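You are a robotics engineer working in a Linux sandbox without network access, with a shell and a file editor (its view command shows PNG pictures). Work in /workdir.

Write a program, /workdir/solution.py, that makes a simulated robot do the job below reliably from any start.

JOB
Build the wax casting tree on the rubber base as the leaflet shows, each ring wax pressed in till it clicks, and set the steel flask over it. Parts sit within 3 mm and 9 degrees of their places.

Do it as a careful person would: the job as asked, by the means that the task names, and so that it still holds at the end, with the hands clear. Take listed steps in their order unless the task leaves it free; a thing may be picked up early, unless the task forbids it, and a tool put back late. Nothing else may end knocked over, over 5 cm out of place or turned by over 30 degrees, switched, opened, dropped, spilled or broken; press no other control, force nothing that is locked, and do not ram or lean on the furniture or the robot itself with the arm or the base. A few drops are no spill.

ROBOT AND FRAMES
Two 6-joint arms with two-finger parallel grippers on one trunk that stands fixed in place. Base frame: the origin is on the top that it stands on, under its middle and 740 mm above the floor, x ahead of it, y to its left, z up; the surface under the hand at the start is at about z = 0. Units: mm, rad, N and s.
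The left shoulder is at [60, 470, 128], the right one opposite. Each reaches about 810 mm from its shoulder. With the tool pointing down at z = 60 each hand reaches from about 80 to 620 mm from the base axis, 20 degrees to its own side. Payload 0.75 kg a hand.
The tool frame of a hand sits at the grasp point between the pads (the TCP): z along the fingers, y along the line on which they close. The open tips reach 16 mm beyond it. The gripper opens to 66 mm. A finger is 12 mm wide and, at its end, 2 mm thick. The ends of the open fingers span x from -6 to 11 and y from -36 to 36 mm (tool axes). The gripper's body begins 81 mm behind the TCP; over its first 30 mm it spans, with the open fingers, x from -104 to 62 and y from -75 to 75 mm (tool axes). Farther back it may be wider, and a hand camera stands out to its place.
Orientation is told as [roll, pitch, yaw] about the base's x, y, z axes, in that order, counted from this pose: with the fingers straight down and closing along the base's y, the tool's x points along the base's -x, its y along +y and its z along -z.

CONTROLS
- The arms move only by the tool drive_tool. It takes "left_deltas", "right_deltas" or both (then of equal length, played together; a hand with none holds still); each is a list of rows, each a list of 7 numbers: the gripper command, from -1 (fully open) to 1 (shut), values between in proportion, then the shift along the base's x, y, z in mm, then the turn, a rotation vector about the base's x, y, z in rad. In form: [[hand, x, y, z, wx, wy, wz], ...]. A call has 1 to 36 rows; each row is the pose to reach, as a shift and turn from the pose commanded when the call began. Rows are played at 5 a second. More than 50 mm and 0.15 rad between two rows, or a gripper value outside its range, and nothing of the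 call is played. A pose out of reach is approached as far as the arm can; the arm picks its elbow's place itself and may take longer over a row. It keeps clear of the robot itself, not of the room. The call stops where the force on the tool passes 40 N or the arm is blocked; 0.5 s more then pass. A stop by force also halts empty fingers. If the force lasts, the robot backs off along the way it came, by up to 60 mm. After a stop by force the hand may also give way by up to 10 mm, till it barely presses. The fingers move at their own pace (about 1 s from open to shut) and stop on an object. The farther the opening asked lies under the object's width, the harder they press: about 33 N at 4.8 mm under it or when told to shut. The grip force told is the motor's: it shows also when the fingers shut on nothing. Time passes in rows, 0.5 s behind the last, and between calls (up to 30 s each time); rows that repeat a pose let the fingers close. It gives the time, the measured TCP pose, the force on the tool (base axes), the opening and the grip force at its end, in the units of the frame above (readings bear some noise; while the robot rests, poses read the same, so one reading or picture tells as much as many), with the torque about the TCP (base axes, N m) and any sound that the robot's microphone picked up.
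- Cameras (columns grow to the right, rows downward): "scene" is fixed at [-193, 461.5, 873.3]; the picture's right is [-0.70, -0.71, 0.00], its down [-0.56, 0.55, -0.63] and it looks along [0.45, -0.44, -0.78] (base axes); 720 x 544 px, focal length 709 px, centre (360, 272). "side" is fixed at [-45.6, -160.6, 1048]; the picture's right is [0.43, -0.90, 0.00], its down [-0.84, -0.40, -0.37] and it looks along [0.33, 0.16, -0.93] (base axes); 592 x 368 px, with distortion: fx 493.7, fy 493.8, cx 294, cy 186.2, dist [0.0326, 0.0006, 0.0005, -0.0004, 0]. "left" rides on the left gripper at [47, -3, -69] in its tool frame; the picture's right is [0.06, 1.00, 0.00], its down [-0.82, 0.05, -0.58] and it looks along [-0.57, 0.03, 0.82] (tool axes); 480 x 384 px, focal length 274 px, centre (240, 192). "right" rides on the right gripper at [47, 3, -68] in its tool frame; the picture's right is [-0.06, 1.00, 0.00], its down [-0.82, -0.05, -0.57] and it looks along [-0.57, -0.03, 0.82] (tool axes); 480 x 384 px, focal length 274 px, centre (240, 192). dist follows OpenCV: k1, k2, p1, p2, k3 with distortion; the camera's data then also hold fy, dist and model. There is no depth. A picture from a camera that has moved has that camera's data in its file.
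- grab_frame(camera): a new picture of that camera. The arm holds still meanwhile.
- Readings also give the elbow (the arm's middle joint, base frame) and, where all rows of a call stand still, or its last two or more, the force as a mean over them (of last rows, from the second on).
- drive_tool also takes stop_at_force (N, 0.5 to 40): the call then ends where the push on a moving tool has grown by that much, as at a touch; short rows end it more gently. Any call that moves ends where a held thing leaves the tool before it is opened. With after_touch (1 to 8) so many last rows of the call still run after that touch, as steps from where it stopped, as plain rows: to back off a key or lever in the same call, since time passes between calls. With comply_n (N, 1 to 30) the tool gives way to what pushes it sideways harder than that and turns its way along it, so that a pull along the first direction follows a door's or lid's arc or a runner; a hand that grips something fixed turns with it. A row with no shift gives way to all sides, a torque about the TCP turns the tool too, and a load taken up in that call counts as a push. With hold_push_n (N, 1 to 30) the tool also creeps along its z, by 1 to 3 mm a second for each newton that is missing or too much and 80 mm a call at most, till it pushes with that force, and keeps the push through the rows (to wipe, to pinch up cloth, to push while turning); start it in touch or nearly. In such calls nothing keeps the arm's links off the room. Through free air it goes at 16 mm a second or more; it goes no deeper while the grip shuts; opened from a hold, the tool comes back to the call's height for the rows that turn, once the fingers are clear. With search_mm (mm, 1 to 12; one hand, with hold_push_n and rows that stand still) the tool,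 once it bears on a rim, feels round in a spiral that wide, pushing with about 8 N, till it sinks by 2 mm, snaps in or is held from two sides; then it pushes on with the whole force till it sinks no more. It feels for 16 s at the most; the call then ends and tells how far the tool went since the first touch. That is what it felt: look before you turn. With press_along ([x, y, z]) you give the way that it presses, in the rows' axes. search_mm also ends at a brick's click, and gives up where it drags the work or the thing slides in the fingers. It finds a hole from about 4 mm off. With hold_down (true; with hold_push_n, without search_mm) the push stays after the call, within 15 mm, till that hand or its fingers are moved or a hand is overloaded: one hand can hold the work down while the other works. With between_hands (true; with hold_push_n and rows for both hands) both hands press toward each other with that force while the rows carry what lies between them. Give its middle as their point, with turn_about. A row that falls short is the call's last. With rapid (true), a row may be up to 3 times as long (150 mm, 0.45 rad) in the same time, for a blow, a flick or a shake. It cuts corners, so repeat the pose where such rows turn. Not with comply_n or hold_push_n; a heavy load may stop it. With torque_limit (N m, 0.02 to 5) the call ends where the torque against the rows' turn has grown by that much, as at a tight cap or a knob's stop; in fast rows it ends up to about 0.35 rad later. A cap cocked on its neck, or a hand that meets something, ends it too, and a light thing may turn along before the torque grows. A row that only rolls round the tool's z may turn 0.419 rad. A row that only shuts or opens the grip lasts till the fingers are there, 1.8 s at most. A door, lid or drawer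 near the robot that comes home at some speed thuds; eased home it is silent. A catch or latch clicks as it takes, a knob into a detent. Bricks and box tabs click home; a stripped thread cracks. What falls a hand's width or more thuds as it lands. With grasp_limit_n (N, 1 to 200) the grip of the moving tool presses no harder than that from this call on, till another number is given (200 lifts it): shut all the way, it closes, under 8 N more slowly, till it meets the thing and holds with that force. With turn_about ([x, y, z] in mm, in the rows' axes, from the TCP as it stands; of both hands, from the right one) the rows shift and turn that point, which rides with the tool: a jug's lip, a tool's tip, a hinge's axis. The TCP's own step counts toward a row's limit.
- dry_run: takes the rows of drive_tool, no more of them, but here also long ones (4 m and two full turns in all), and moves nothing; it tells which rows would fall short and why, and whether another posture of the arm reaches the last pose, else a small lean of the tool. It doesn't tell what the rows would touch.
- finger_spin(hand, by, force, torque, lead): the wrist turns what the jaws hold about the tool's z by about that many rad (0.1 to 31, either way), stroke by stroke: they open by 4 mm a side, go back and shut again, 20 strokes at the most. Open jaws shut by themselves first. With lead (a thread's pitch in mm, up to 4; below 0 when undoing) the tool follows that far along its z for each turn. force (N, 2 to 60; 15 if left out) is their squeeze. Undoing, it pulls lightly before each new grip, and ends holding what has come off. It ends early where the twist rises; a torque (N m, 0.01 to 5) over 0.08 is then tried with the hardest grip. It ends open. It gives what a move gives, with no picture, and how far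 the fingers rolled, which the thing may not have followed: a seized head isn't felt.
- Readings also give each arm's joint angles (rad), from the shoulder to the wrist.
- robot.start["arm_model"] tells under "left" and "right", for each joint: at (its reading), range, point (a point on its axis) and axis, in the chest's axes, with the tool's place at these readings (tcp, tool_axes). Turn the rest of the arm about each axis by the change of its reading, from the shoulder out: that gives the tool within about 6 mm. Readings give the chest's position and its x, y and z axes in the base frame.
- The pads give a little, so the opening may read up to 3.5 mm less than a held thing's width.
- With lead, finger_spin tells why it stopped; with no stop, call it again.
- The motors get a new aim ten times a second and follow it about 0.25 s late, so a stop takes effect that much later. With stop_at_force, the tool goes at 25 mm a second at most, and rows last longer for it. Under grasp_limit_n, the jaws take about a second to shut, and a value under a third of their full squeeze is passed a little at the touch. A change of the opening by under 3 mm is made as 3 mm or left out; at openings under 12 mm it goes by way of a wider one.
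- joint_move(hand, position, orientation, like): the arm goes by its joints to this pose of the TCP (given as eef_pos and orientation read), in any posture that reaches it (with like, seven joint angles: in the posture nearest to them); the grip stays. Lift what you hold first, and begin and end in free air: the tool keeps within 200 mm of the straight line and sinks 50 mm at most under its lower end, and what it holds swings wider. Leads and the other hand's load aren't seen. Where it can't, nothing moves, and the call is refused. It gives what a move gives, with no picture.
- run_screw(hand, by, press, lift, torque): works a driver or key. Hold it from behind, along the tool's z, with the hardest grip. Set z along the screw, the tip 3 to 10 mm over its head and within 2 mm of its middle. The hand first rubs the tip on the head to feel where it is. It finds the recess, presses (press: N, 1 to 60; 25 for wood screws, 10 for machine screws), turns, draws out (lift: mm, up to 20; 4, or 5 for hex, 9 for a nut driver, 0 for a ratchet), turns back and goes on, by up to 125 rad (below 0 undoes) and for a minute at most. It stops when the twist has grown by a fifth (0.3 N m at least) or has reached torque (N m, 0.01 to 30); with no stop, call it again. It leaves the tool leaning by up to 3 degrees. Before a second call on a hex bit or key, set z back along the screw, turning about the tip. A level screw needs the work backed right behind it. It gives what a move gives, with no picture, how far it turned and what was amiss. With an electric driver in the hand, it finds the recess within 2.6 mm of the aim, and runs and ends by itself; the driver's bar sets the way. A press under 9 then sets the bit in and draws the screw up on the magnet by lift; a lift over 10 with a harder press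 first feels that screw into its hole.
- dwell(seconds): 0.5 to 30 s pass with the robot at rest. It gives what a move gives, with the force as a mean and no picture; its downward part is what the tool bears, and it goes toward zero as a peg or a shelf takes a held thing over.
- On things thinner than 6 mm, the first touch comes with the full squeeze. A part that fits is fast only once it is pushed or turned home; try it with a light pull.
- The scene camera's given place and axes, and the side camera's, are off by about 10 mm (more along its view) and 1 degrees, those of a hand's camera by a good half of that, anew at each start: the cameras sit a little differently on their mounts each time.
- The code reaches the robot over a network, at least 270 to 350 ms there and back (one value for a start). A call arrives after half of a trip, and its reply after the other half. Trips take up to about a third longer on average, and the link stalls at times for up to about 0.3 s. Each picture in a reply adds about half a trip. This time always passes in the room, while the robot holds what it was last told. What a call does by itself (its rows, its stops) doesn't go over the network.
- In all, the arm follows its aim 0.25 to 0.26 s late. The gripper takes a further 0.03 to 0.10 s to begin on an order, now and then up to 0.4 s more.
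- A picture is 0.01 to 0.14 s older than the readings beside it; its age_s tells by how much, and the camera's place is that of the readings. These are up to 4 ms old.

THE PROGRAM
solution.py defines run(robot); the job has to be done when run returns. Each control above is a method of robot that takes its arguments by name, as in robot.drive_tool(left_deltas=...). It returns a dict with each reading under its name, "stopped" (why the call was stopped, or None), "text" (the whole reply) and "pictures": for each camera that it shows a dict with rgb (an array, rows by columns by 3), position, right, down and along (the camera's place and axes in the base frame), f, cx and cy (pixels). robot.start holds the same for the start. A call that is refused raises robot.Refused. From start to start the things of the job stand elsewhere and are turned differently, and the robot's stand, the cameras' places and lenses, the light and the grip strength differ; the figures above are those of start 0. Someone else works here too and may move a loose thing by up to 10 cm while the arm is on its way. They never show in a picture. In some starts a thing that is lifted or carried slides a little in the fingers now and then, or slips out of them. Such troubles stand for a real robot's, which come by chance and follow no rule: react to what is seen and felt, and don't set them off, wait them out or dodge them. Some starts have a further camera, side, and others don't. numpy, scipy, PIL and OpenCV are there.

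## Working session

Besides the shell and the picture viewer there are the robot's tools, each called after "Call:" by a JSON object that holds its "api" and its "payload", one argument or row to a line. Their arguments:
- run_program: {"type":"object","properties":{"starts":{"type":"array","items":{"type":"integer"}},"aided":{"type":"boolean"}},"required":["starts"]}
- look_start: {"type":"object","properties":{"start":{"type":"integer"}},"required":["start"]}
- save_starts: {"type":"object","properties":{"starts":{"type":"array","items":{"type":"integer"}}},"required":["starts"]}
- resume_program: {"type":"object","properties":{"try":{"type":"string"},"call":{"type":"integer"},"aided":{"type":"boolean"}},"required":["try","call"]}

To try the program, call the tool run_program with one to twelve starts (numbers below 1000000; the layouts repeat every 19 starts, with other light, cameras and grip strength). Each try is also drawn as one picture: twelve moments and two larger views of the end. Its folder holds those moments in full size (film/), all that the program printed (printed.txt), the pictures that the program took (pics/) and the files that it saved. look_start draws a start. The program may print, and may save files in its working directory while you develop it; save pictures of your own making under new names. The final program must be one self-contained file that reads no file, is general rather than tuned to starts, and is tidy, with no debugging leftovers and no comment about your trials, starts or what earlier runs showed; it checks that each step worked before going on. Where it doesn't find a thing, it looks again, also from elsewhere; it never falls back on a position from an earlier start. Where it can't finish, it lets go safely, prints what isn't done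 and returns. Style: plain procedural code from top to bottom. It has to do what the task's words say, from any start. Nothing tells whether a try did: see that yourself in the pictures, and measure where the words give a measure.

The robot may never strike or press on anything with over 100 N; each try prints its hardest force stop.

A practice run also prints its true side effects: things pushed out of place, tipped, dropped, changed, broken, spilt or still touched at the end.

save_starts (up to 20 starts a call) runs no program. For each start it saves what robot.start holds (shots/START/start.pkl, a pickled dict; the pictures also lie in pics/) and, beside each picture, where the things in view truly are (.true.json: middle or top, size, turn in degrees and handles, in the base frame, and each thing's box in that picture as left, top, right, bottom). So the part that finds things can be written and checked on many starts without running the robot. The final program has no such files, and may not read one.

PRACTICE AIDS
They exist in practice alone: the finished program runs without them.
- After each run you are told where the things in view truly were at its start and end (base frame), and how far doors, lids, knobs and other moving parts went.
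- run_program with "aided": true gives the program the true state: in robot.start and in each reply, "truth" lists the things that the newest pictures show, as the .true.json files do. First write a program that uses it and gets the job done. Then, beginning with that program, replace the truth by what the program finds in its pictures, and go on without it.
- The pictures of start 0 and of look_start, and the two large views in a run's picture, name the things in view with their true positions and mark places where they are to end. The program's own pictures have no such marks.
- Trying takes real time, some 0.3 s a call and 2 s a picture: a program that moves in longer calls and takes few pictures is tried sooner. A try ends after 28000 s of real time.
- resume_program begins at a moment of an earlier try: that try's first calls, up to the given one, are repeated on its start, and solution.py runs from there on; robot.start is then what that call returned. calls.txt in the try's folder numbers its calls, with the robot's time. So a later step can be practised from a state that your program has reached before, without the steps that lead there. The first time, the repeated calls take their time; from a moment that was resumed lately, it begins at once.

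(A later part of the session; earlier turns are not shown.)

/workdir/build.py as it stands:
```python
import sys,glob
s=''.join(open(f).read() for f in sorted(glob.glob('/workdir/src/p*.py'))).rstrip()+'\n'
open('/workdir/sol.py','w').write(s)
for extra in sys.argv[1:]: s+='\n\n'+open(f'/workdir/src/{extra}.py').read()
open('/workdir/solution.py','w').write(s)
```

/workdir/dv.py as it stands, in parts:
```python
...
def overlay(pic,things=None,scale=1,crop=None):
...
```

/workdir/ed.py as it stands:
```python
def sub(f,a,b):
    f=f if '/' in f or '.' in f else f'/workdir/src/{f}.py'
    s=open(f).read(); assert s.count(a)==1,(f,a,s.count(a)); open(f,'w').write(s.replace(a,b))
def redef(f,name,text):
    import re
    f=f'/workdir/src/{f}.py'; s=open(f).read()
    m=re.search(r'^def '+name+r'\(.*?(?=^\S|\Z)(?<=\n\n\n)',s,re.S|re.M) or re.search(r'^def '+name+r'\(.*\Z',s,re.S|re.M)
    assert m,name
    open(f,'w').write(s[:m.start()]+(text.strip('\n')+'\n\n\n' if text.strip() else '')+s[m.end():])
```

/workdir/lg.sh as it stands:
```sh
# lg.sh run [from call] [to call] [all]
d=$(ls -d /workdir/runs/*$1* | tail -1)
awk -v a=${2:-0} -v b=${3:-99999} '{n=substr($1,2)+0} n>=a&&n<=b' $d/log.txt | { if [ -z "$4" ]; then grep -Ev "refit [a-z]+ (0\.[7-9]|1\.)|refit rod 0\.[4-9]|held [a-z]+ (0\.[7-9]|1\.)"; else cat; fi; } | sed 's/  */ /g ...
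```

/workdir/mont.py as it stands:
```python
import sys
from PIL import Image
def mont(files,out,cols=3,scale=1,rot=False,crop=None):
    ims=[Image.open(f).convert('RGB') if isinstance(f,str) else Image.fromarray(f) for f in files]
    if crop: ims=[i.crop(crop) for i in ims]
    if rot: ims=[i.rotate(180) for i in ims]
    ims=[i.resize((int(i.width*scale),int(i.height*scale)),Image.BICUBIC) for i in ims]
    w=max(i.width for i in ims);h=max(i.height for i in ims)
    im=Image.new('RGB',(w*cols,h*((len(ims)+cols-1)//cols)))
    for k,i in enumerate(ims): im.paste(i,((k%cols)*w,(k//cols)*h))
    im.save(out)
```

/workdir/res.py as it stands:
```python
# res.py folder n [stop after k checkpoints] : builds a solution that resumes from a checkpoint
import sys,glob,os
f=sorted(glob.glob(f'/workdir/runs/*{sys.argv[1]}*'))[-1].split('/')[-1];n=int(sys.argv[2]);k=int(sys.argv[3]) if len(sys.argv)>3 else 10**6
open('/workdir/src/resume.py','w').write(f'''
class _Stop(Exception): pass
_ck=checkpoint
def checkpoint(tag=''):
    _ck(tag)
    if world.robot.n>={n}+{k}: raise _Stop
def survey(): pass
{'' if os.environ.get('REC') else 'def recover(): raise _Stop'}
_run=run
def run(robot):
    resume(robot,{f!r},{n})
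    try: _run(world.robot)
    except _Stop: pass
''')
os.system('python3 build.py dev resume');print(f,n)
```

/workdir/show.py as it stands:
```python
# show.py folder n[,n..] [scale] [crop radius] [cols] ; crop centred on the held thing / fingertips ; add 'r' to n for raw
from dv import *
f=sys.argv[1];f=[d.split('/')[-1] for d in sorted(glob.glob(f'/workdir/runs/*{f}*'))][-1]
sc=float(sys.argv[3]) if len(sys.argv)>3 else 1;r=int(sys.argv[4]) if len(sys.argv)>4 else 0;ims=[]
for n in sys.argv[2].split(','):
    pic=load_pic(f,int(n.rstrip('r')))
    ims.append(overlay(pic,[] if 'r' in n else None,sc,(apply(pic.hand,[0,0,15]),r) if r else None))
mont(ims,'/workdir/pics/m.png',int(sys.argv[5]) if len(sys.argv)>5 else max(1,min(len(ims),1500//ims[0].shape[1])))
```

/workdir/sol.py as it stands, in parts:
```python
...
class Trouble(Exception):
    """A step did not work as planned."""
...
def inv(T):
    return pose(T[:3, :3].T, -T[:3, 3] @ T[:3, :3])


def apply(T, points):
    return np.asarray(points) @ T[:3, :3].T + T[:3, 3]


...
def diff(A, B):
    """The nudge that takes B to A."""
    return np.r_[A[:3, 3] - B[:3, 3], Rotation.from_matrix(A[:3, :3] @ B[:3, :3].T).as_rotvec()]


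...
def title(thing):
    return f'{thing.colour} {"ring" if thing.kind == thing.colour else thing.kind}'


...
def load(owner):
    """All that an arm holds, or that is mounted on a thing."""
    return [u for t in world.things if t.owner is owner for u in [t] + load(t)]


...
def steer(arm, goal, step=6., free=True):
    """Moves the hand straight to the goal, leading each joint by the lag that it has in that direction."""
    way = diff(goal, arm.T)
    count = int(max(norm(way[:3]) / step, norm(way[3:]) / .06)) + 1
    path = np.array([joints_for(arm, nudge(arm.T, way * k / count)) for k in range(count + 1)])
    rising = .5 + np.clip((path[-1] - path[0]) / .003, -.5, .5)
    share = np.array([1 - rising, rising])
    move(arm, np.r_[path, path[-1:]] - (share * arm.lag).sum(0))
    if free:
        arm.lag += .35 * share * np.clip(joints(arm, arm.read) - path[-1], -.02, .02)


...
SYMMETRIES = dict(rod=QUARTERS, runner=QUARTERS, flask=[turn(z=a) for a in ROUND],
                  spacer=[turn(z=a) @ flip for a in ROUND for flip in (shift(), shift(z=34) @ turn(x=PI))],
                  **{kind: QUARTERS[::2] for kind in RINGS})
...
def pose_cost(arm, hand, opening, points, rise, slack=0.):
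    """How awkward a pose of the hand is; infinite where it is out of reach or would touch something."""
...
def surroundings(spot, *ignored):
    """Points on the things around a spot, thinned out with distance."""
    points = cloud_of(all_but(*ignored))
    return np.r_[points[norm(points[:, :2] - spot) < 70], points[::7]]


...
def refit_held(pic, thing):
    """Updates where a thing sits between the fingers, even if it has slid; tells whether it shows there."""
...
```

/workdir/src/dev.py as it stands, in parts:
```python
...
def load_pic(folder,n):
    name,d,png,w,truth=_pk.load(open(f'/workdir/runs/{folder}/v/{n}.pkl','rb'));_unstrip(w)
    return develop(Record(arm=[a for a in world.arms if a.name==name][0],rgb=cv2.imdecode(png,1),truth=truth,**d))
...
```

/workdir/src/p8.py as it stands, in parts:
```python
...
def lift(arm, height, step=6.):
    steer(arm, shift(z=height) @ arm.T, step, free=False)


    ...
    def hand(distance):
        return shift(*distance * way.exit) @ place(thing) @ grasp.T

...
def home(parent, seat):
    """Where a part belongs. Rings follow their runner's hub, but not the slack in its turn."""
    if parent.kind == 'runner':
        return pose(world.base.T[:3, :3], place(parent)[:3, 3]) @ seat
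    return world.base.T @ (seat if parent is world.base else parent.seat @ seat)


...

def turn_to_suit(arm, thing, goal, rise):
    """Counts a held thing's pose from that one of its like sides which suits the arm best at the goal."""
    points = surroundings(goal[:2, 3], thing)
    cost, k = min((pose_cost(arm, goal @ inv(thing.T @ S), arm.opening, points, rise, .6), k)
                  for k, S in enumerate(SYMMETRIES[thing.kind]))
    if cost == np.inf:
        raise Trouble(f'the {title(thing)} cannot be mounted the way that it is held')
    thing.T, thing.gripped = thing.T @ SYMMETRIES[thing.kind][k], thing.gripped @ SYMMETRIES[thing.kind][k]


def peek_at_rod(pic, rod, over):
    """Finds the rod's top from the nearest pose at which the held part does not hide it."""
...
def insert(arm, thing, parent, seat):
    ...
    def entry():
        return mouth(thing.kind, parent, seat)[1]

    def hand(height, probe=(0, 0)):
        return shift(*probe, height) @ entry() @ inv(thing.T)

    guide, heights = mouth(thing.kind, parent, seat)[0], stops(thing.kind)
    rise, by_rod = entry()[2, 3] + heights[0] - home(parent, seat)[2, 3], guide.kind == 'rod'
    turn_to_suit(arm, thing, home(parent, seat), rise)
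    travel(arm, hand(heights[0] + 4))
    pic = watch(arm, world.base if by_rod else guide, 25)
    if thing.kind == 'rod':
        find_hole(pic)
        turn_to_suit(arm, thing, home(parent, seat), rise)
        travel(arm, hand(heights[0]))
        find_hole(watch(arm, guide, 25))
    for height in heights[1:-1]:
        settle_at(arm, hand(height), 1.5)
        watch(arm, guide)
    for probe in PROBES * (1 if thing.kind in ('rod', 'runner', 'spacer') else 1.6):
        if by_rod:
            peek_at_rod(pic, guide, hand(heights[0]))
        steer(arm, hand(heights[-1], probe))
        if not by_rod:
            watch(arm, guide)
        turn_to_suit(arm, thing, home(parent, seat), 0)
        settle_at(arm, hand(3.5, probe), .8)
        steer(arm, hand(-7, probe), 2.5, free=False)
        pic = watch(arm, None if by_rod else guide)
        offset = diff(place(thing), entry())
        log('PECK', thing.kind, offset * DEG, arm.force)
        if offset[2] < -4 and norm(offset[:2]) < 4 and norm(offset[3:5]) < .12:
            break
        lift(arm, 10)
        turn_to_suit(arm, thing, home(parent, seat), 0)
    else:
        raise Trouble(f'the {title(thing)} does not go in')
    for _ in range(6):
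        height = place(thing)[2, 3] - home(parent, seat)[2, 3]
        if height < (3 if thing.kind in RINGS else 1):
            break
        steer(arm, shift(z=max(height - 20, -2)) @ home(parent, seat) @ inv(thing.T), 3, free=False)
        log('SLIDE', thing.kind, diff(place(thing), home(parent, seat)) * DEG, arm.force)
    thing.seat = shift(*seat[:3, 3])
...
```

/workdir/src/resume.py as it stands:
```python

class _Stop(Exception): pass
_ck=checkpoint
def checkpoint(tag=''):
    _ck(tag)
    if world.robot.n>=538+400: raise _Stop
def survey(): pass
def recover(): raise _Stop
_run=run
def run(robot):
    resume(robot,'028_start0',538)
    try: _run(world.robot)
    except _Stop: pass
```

Call:
{"api": "resume_program", "payload": {
  "try": "028_start0",
  "call": 538,
  "aided": true
}}

```text
start 0: the program ran to its end; ended at 1011 s after 10 calls; force stops 0; side effects: tree dome is still touched; picture: runs/030_start0/film.png
truly, at the start (base frame, mm): rubber sprue base middle [222.0, 23.0, 11.0], turned -16.0 degrees; red sprue rod middle [360.0, 120.0, 42.0], turned -90.0 degrees; orange wax runner middle [100.0, 189.0, 6.0], turned 65.0 degrees; red wax spacer middle [405.0, -145.0, 17.0], turned 177.0 degrees; yellow wax runner middle [442.0, 409.0, 6.0], turned -158.0 degrees; steel casting flask middle [372.0, -364.0, 60.0], turned -162.0 degrees; blue ring wax middle [270.0, 310.0, 25.0], turned 0.0 degrees; blue ring wax middle [270.0, 270.0, 25.0], turned 0.0 degrees; blue ring wax middle [270.0, 230.0, 25.0], turned 0.0 degrees; blue ring wax middle [270.0, 190.0, 25.0], turned 0.0 degrees; green ring wax middle [247.0, -87.0, 4.0], turned 140.0 degrees; green ring wax middle [416.0, -50.0, 4.0], turned -109.0 degrees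; green ring wax middle [116.0, -90.0, 4.0], turned 36.0 degrees; green ring wax middle [407.0, 3.0, 4.0], turned -64.0 degrees; purple ring wax middle [311.0, -221.0, 5.0], turned -68.0 degrees; casting leaflet middle [586.0, 73.0, 133.0], turned -84.0 degrees
truly, at the end (base frame, mm): rubber sprue base middle [223.0, 25.0, 11.0], turned -20.0 degrees; red sprue rod middle [224.0, 25.0, 44.0], turned 70.0 degrees; orange wax runner middle [223.0, 25.0, 28.0], turned -18.0 degrees; red wax spacer middle [224.0, 25.0, 51.0], turned -160.0 degrees; yellow wax runner middle [225.0, 25.0, 74.0], turned 159.0 degrees; steel casting flask middle [372.0, -364.0, 60.0], turned -162.0 degrees; blue ring wax middle [232.0, 51.0, 43.0], turned -20.0 degrees; blue ring wax middle [249.0, 16.0, 43.0], turned -17.0 degrees; blue ring wax middle [197.0, 34.0, 43.0], turned 160.0 degrees; blue ring wax middle [215.0, -1.0, 43.0], turned -19.0 degrees; green ring wax middle [235.0, 51.0, 89.0], turned -12.0 degrees; green ring wax middle [215.0, -1.0, 89.0], turned -22.0 degrees; green ring wax middle [243.0, -1.0, 22.0], turned 18.0 degrees; green ring wax middle [199.0, 35.0, 89.0], turned -18.0 degrees; purple ring wax middle [220.0, 23.0, 96.0], turned -95.0 degrees; casting leaflet middle [586.0, 73.0, 133.0], turned -84.0 degrees
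Setback: the purple ring does not show in the fingers.
```

```bash
cd /workdir && ./lg.sh 030 0 9999 | head -90
```

```text
#538 CHECKPOINT survey real 0s sim 0s
#540 slid? 0.64 0.83 1.9
#540 SLID
#548 slid? 0.24 0.25 0.5
#548 held purple 0.24 221 [0.53 0.22 -0.31 -0.2 0.02 0.49]
#548 SETBACK the purple ring does not show in the fingers
#548 CHECKPOINT setback real 57s sim 1010s
```

```bash
cd /workdir; cut -c1-150 runs/030_start0/replies.txt; ./lg.sh 030 0 9999 all; cat > shw.py <<'EOF'
# like show.py but refits the held thing first
from dv import *
f=sorted(glob.glob(f'/workdir/runs/*{sys.argv[1]}*'))[-1].split('/')[-1];ims=[]
sc=float(sys.argv[3]) if len(sys.argv)>3 else 2;r=int(sys.argv[4]) if len(sys.argv)>4 else 120
for n in sys.argv[2].split(','):
    pic=load_pic(f,int(n))
    for t in load(pic.arm): refit_held(pic,t)
    ims.append(overlay(pic,None,sc,(apply(pic.hand,[0,0,10]),r) if r else None))
mont(ims,'pics/m.png',max(1,min(len(ims),1500//ims[0].shape[1])))
EOF
python3 shw.py 030 540,542,548 >/dev/null; grep -o "^[0-9]* \|PU:[^ ]*\|FAIL" /tmp/pla.txt | tr '\n' ' '
```

```text
#539 t980.8 drive {'left_deltas': 35} [208.8, 28.9, 145.3] F[-0.5, -1.7, 3.6] o21.6 g6.4 
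#541 t983.2 drive {'left_deltas': 4} [204.0, 26.8, 135.2] F[1.0, 9.8, -0.1] o21.6 g6.3 
#543 t985.9 drive {'left_deltas': 6} [206.6, 25.1, 114.6] F[0.6, 1.6, 3.3] o21.8 g7.4 
#544 t994.2 drive {'left_deltas': 36} [228.5, 78.7, 72.3] F[1.9, -2.9, -5.2] o21.8 g6.6 
#545 t1002.2 drive {'left_deltas': 36} [226.6, 38.1, 112.3] F[-6.7, 6.1, 1.1] o21.3 g4.9 
#546 t1008.1 drive {'left_deltas': 25} [239.8, 20.6, 111.9] F[-13.3, 15.3, -0.2] o21.3 g5.7 
#547 t1010.3 drive {'left_deltas': 7} [239.0, 20.9, 98.6] F[-5.2, 5.8, 1.8] o21.3 g5.5 
#538 CHECKPOINT survey real 0s sim 0s
#540 slid? 0.64 0.83 1.9
#540 SLID
#540 held purple 0.83 239 [0. 0. 0. 0. 0. 0.]
#540 refit base 0.97 147 [-0.4 -0.91 0.87 0.02 -0.02 0. ] [0.45 -0.01 -0.04 0. ]
#542 held purple 0.83 246 [-0.04 -0.02 -0.01 0.11 -0.28 0.28]
#542 refit base 1.00 122 [0.13 0.6 -0.07 0. 0.05 -0. ] [-0.07 -0.01 0.01 0. ]
#542 refit rod 0.78 [0.14 -0.26]
#548 slid? 0.24 0.25 0.5
#548 held purple 0.24 221 [0.53 0.22 -0.31 -0.2 0.02 0.49]
#548 SETBACK the purple ring does not show in the fingers
#548 CHECKPOINT setback real 57s sim 1010s
0  PU:r24>l18/.9 1  PU:l42>l17/.9 2  PU:r23>l19/.8 3  PU:r21/.9 4  PU:r28>r20/.7 5  PU:r22>l18/.9 6  PU:r22/.6 7  PU:r32>r18/.9 8  PU:FAIL 9  PU:r24>l18/.9 10  PU:r24>l17/.9 11  PU:r26>l17/.9 12  PU:r24>l17/1.0 13  PU:r22>r17/.9 14  PU:l26>r21/.6 15  PU:r23>r17/.9 16  PU:l19/.9 17  PU:r23/.9 18  PU:r23>r17/.9 
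```

View /workdir/pics/m.png

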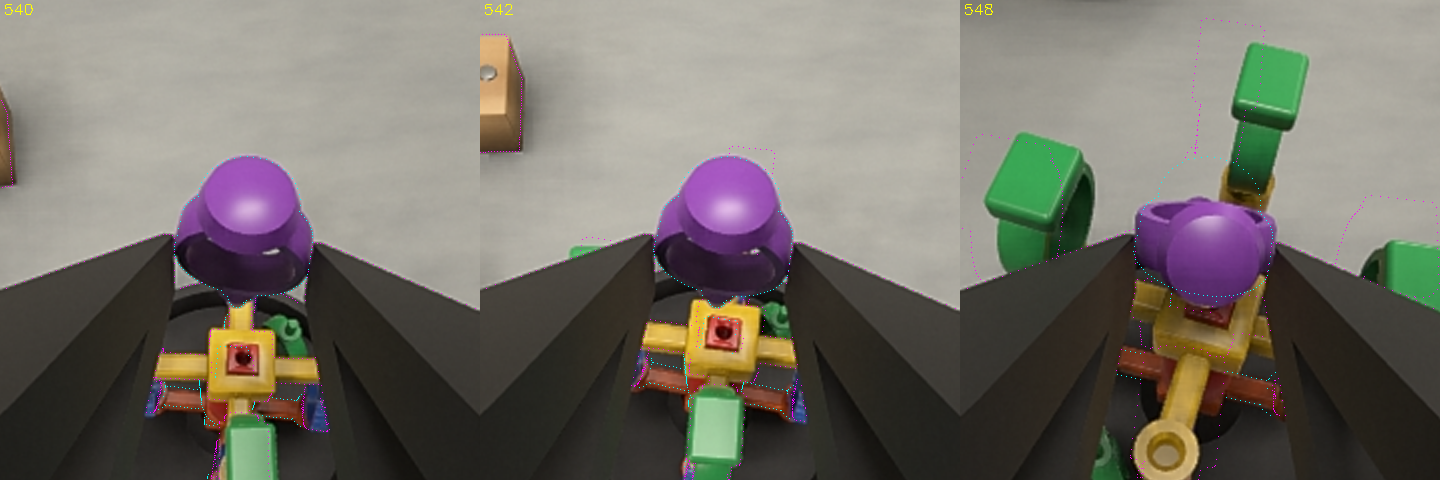

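```bash
cd /workdir && cat > /tmp/e.py <<'EOF'
from ed import *
redef('p8','turn_to_suit','''
def check_grip(arm, thing, goal, rise=0., turns=(np.eye(4),)):
    """Makes sure that a held thing can go to the goal, counting its pose from that like side which suits best."""
    points = surroundings(goal[:2, 3], thing)
    cost, S = min(((pose_cost(arm, goal @ inv(thing.T @ S), arm.opening, points, rise, .6), S) for S in turns), key=first)
    if cost == np.inf:
        raise Trouble(f'the {title(thing)} cannot be mounted the way that it is held')
    thing.T, thing.gripped = thing.T @ S, thing.gripped @ S
''')
s=open('src/p8.py').read()
s=s.replace("turn_to_suit(arm, thing, home(parent, seat), rise)","check_grip(arm, thing, home(parent, seat), rise, SYMMETRIES[thing.kind])").replace("turn_to_suit(arm, thing, home(parent, seat), 0)","check_grip(arm, thing, home(parent, seat))")
open('src/p8.py','w').write(s)
sub('p8',"""        lift(arm, 10)
        check_grip(arm, thing, home(parent, seat))
""","""        lift(arm, 10)
""")
sub('p8',"""        if by_rod:
            peek_at_rod(pic, guide, hand(heights[0]))
""","""        check_grip(arm, thing, home(parent, seat))
        if by_rod:
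            peek_at_rod(pic, guide, hand(heights[0]))
""")
sub('p5',"""    rising = .5 +""","""    if abs(np.diff(path, axis=0)).max() > .5:
        raise Trouble('the arm cannot follow a straight line there')
    rising = .5 +""")
EOF
PYTHONPATH=. python3 /tmp/e.py; python3 res.py 028 538 400; cat lay.py; grep "^8" /tmp/pla.txt
```

```text
028_start0 538
from dv import *
def layout(k):
    world.arms,th=pickle.load(open(f'shots/{k}/world.pkl','rb'))
    world.things=[new_thing(*t) for t in th];world.base=find('base')[0]
    for a in world.arms: a.owner=None;a.lag=USUAL_LAG.copy();a.T=view_pose(a,*PARKED)
COL=dict(black=(0,0,0),red=(220,0,0),orange=(255,130,0),yellow=(200,200,0),blue=(0,60,255),green=(0,160,0),purple=(160,0,200),wood=(200,160,110),steel=(120,120,120))
def draw(k,s=.27):
    im=np.full((int(720*s),int(1120*s),3),255,np.uint8);uv=lambda p:(int((560-p[1])*s),int((640-p[0])*s))
    for a in world.arms: cv2.circle(im,uv(a.shoulder),int(560*s),(210,210,210))
    for t in sorted(world.things,key=lambda t:t.colour!='wood'):
        for p in apply(place(t),t.shape.cloud): cv2.circle(im,uv(p),0,COL.get(t.colour,(190,190,220)))
    cv2.putText(im,str(k),(3,16),0,.6,(0,0,0),2);return im
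if __name__=='__main__':
    ims=[]
    for k in range(19):
        layout(k);ims.append(draw(k));print(k,world.base.T[:2,3].round(),[int(norm(world.base.T[:2,3]-a.shoulder[:2])) for a in world.arms],end='; ')
    mont(ims,'pics/m.png',5)
8 37s RO:l5 RU:l9 BL:l8 BL:l7 BL:l6 BL:l7 SP:r8 RU:l6 GR:l22>l17/.9 GR:r23>l18/.9 GR:r23>l17/.9 GR:r23>l18/.9 PU:FAIL FL:r0
```

Call:
{"api": "resume_program", "payload": {
  "try": "028_start0",
  "call": 538,
  "aided": true
}}

```text
start 0: the program ran to its end; ended at 981 s after 2 calls; force stops 0; side effects: tree dome is still touched; tree dome does not stay where it was left; picture: runs/031_start0/film.png
truly, at the start (base frame, mm): rubber sprue base middle [222.0, 23.0, 11.0], turned -16.0 degrees; red sprue rod middle [360.0, 120.0, 42.0], turned -90.0 degrees; orange wax runner middle [100.0, 189.0, 6.0], turned 65.0 degrees; red wax spacer middle [405.0, -145.0, 17.0], turned 177.0 degrees; yellow wax runner middle [442.0, 409.0, 6.0], turned -158.0 degrees; steel casting flask middle [372.0, -364.0, 60.0], turned -162.0 degrees; blue ring wax middle [270.0, 310.0, 25.0], turned 0.0 degrees; blue ring wax middle [270.0, 270.0, 25.0], turned 0.0 degrees; blue ring wax middle [270.0, 230.0, 25.0], turned 0.0 degrees; blue ring wax middle [270.0, 190.0, 25.0], turned 0.0 degrees; green ring wax middle [247.0, -87.0, 4.0], turned 140.0 degrees; green ring wax middle [416.0, -50.0, 4.0], turned -109.0 degrees; green ring wax middle [116.0, -90.0, 4.0], turned 36.0 degrees; green ring wax middle [407.0, 3.0, 4.0], turned -64.0 degrees; purple ring wax middle [311.0, -221.0, 5.0], turned -68.0 degrees; casting leaflet middle [586.0, 73.0, 133.0], turned -84.0 degrees
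truly, at the end (base frame, mm): rubber sprue base middle [222.0, 22.0, 11.0], turned -15.0 degrees; red sprue rod middle [222.0, 22.0, 44.0], turned 77.0 degrees; orange wax runner middle [223.0, 21.0, 28.0], turned -15.0 degrees; red wax spacer middle [223.0, 21.0, 51.0], turned -157.0 degrees; yellow wax runner middle [223.0, 22.0, 74.0], turned 169.0 degrees; steel casting flask middle [372.0, -364.0, 60.0], turned -162.0 degrees; blue ring wax middle [229.0, 48.0, 43.0], turned -16.0 degrees; blue ring wax middle [249.0, 14.0, 43.0], turned -13.0 degrees; blue ring wax middle [196.0, 28.0, 43.0], turned 164.0 degrees; blue ring wax middle [216.0, -5.0, 43.0], turned -15.0 degrees; green ring wax middle [228.0, 49.0, 89.0], turned -3.0 degrees; green ring wax middle [217.0, -5.0, 89.0], turned -12.0 degrees; green ring wax middle [244.0, -3.0, 22.0], turned 23.0 degrees; green ring wax middle [196.0, 27.0, 89.0], turned -8.0 degrees; purple ring wax middle [223.0, 26.0, 137.0], turned 70.0 degrees; casting leaflet middle [586.0, 73.0, 133.0], turned -84.0 degrees
Setback: the purple ring cannot be mounted the way that it is held.
```

```bash
cd /workdir && ./lg.sh 031 0 9999 | head -90
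```

```text
#538 CHECKPOINT survey real 0s sim 0s
#540 slid? 0.63 0.82 2.0
#540 SLID
#540 SETBACK the purple ring cannot be mounted the way that it is held
#540 CHECKPOINT setback real 13s sim 981s
```

```bash
cd /workdir && wc -l src/*.py && cat build.py res.py lg.sh
```

```text
   53 src/dev.py
   16 src/e1.py
    3 src/full.py
  250 src/p1.py
  242 src/p2.py
  152 src/p3.py
  230 src/p4.py
  109 src/p5.py
  181 src/p6.py
  286 src/p7.py
  356 src/p8.py
   13 src/resume.py
   12 src/surv.py
 1903 total
import sys,glob
s=''.join(open(f).read() for f in sorted(glob.glob('/workdir/src/p*.py'))).rstrip()+'\n'
open('/workdir/sol.py','w').write(s)
for extra in sys.argv[1:]: s+='\n\n'+open(f'/workdir/src/{extra}.py').read()
open('/workdir/solution.py','w').write(s)
# res.py folder n [stop after k checkpoints] : builds a solution that resumes from a checkpoint
import sys,glob,os
f=sorted(glob.glob(f'/workdir/runs/*{sys.argv[1]}*'))[-1].split('/')[-1];n=int(sys.argv[2]);k=int(sys.argv[3]) if len(sys.argv)>3 else 10**6
open('/workdir/src/resume.py','w').write(f'''
class _Stop(Exception): pass
_ck=checkpoint
def checkpoint(tag=''):
    _ck(tag)
    if world.robot.n>={n}+{k}: raise _Stop
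def survey(): pass
{'' if os.environ.get('REC') else 'def recover(): raise _Stop'}
_run=run
def run(robot):
    resume(robot,{f!r},{n})
    try: _run(world.robot)
    except _Stop: pass
''')
os.system('python3 build.py dev resume');print(f,n)
# lg.sh run [from call] [to call] [all]
d=$(ls -d /workdir/runs/*$1* | tail -1)
awk -v a=${2:-0} -v b=${3:-99999} '{n=substr($1,2)+0} n>=a&&n<=b' $d/log.txt | { if [ -z "$4" ]; then grep -Ev "refit [a-z]+ (0\.[7-9]|1\.)|refit rod 0\.[4-9]|held [a-z]+ (0\.[7-9]|1\.)"; else cat; fi; } | sed 's/  */ /g; s/\[ /[/g' | cut -c1-140
```

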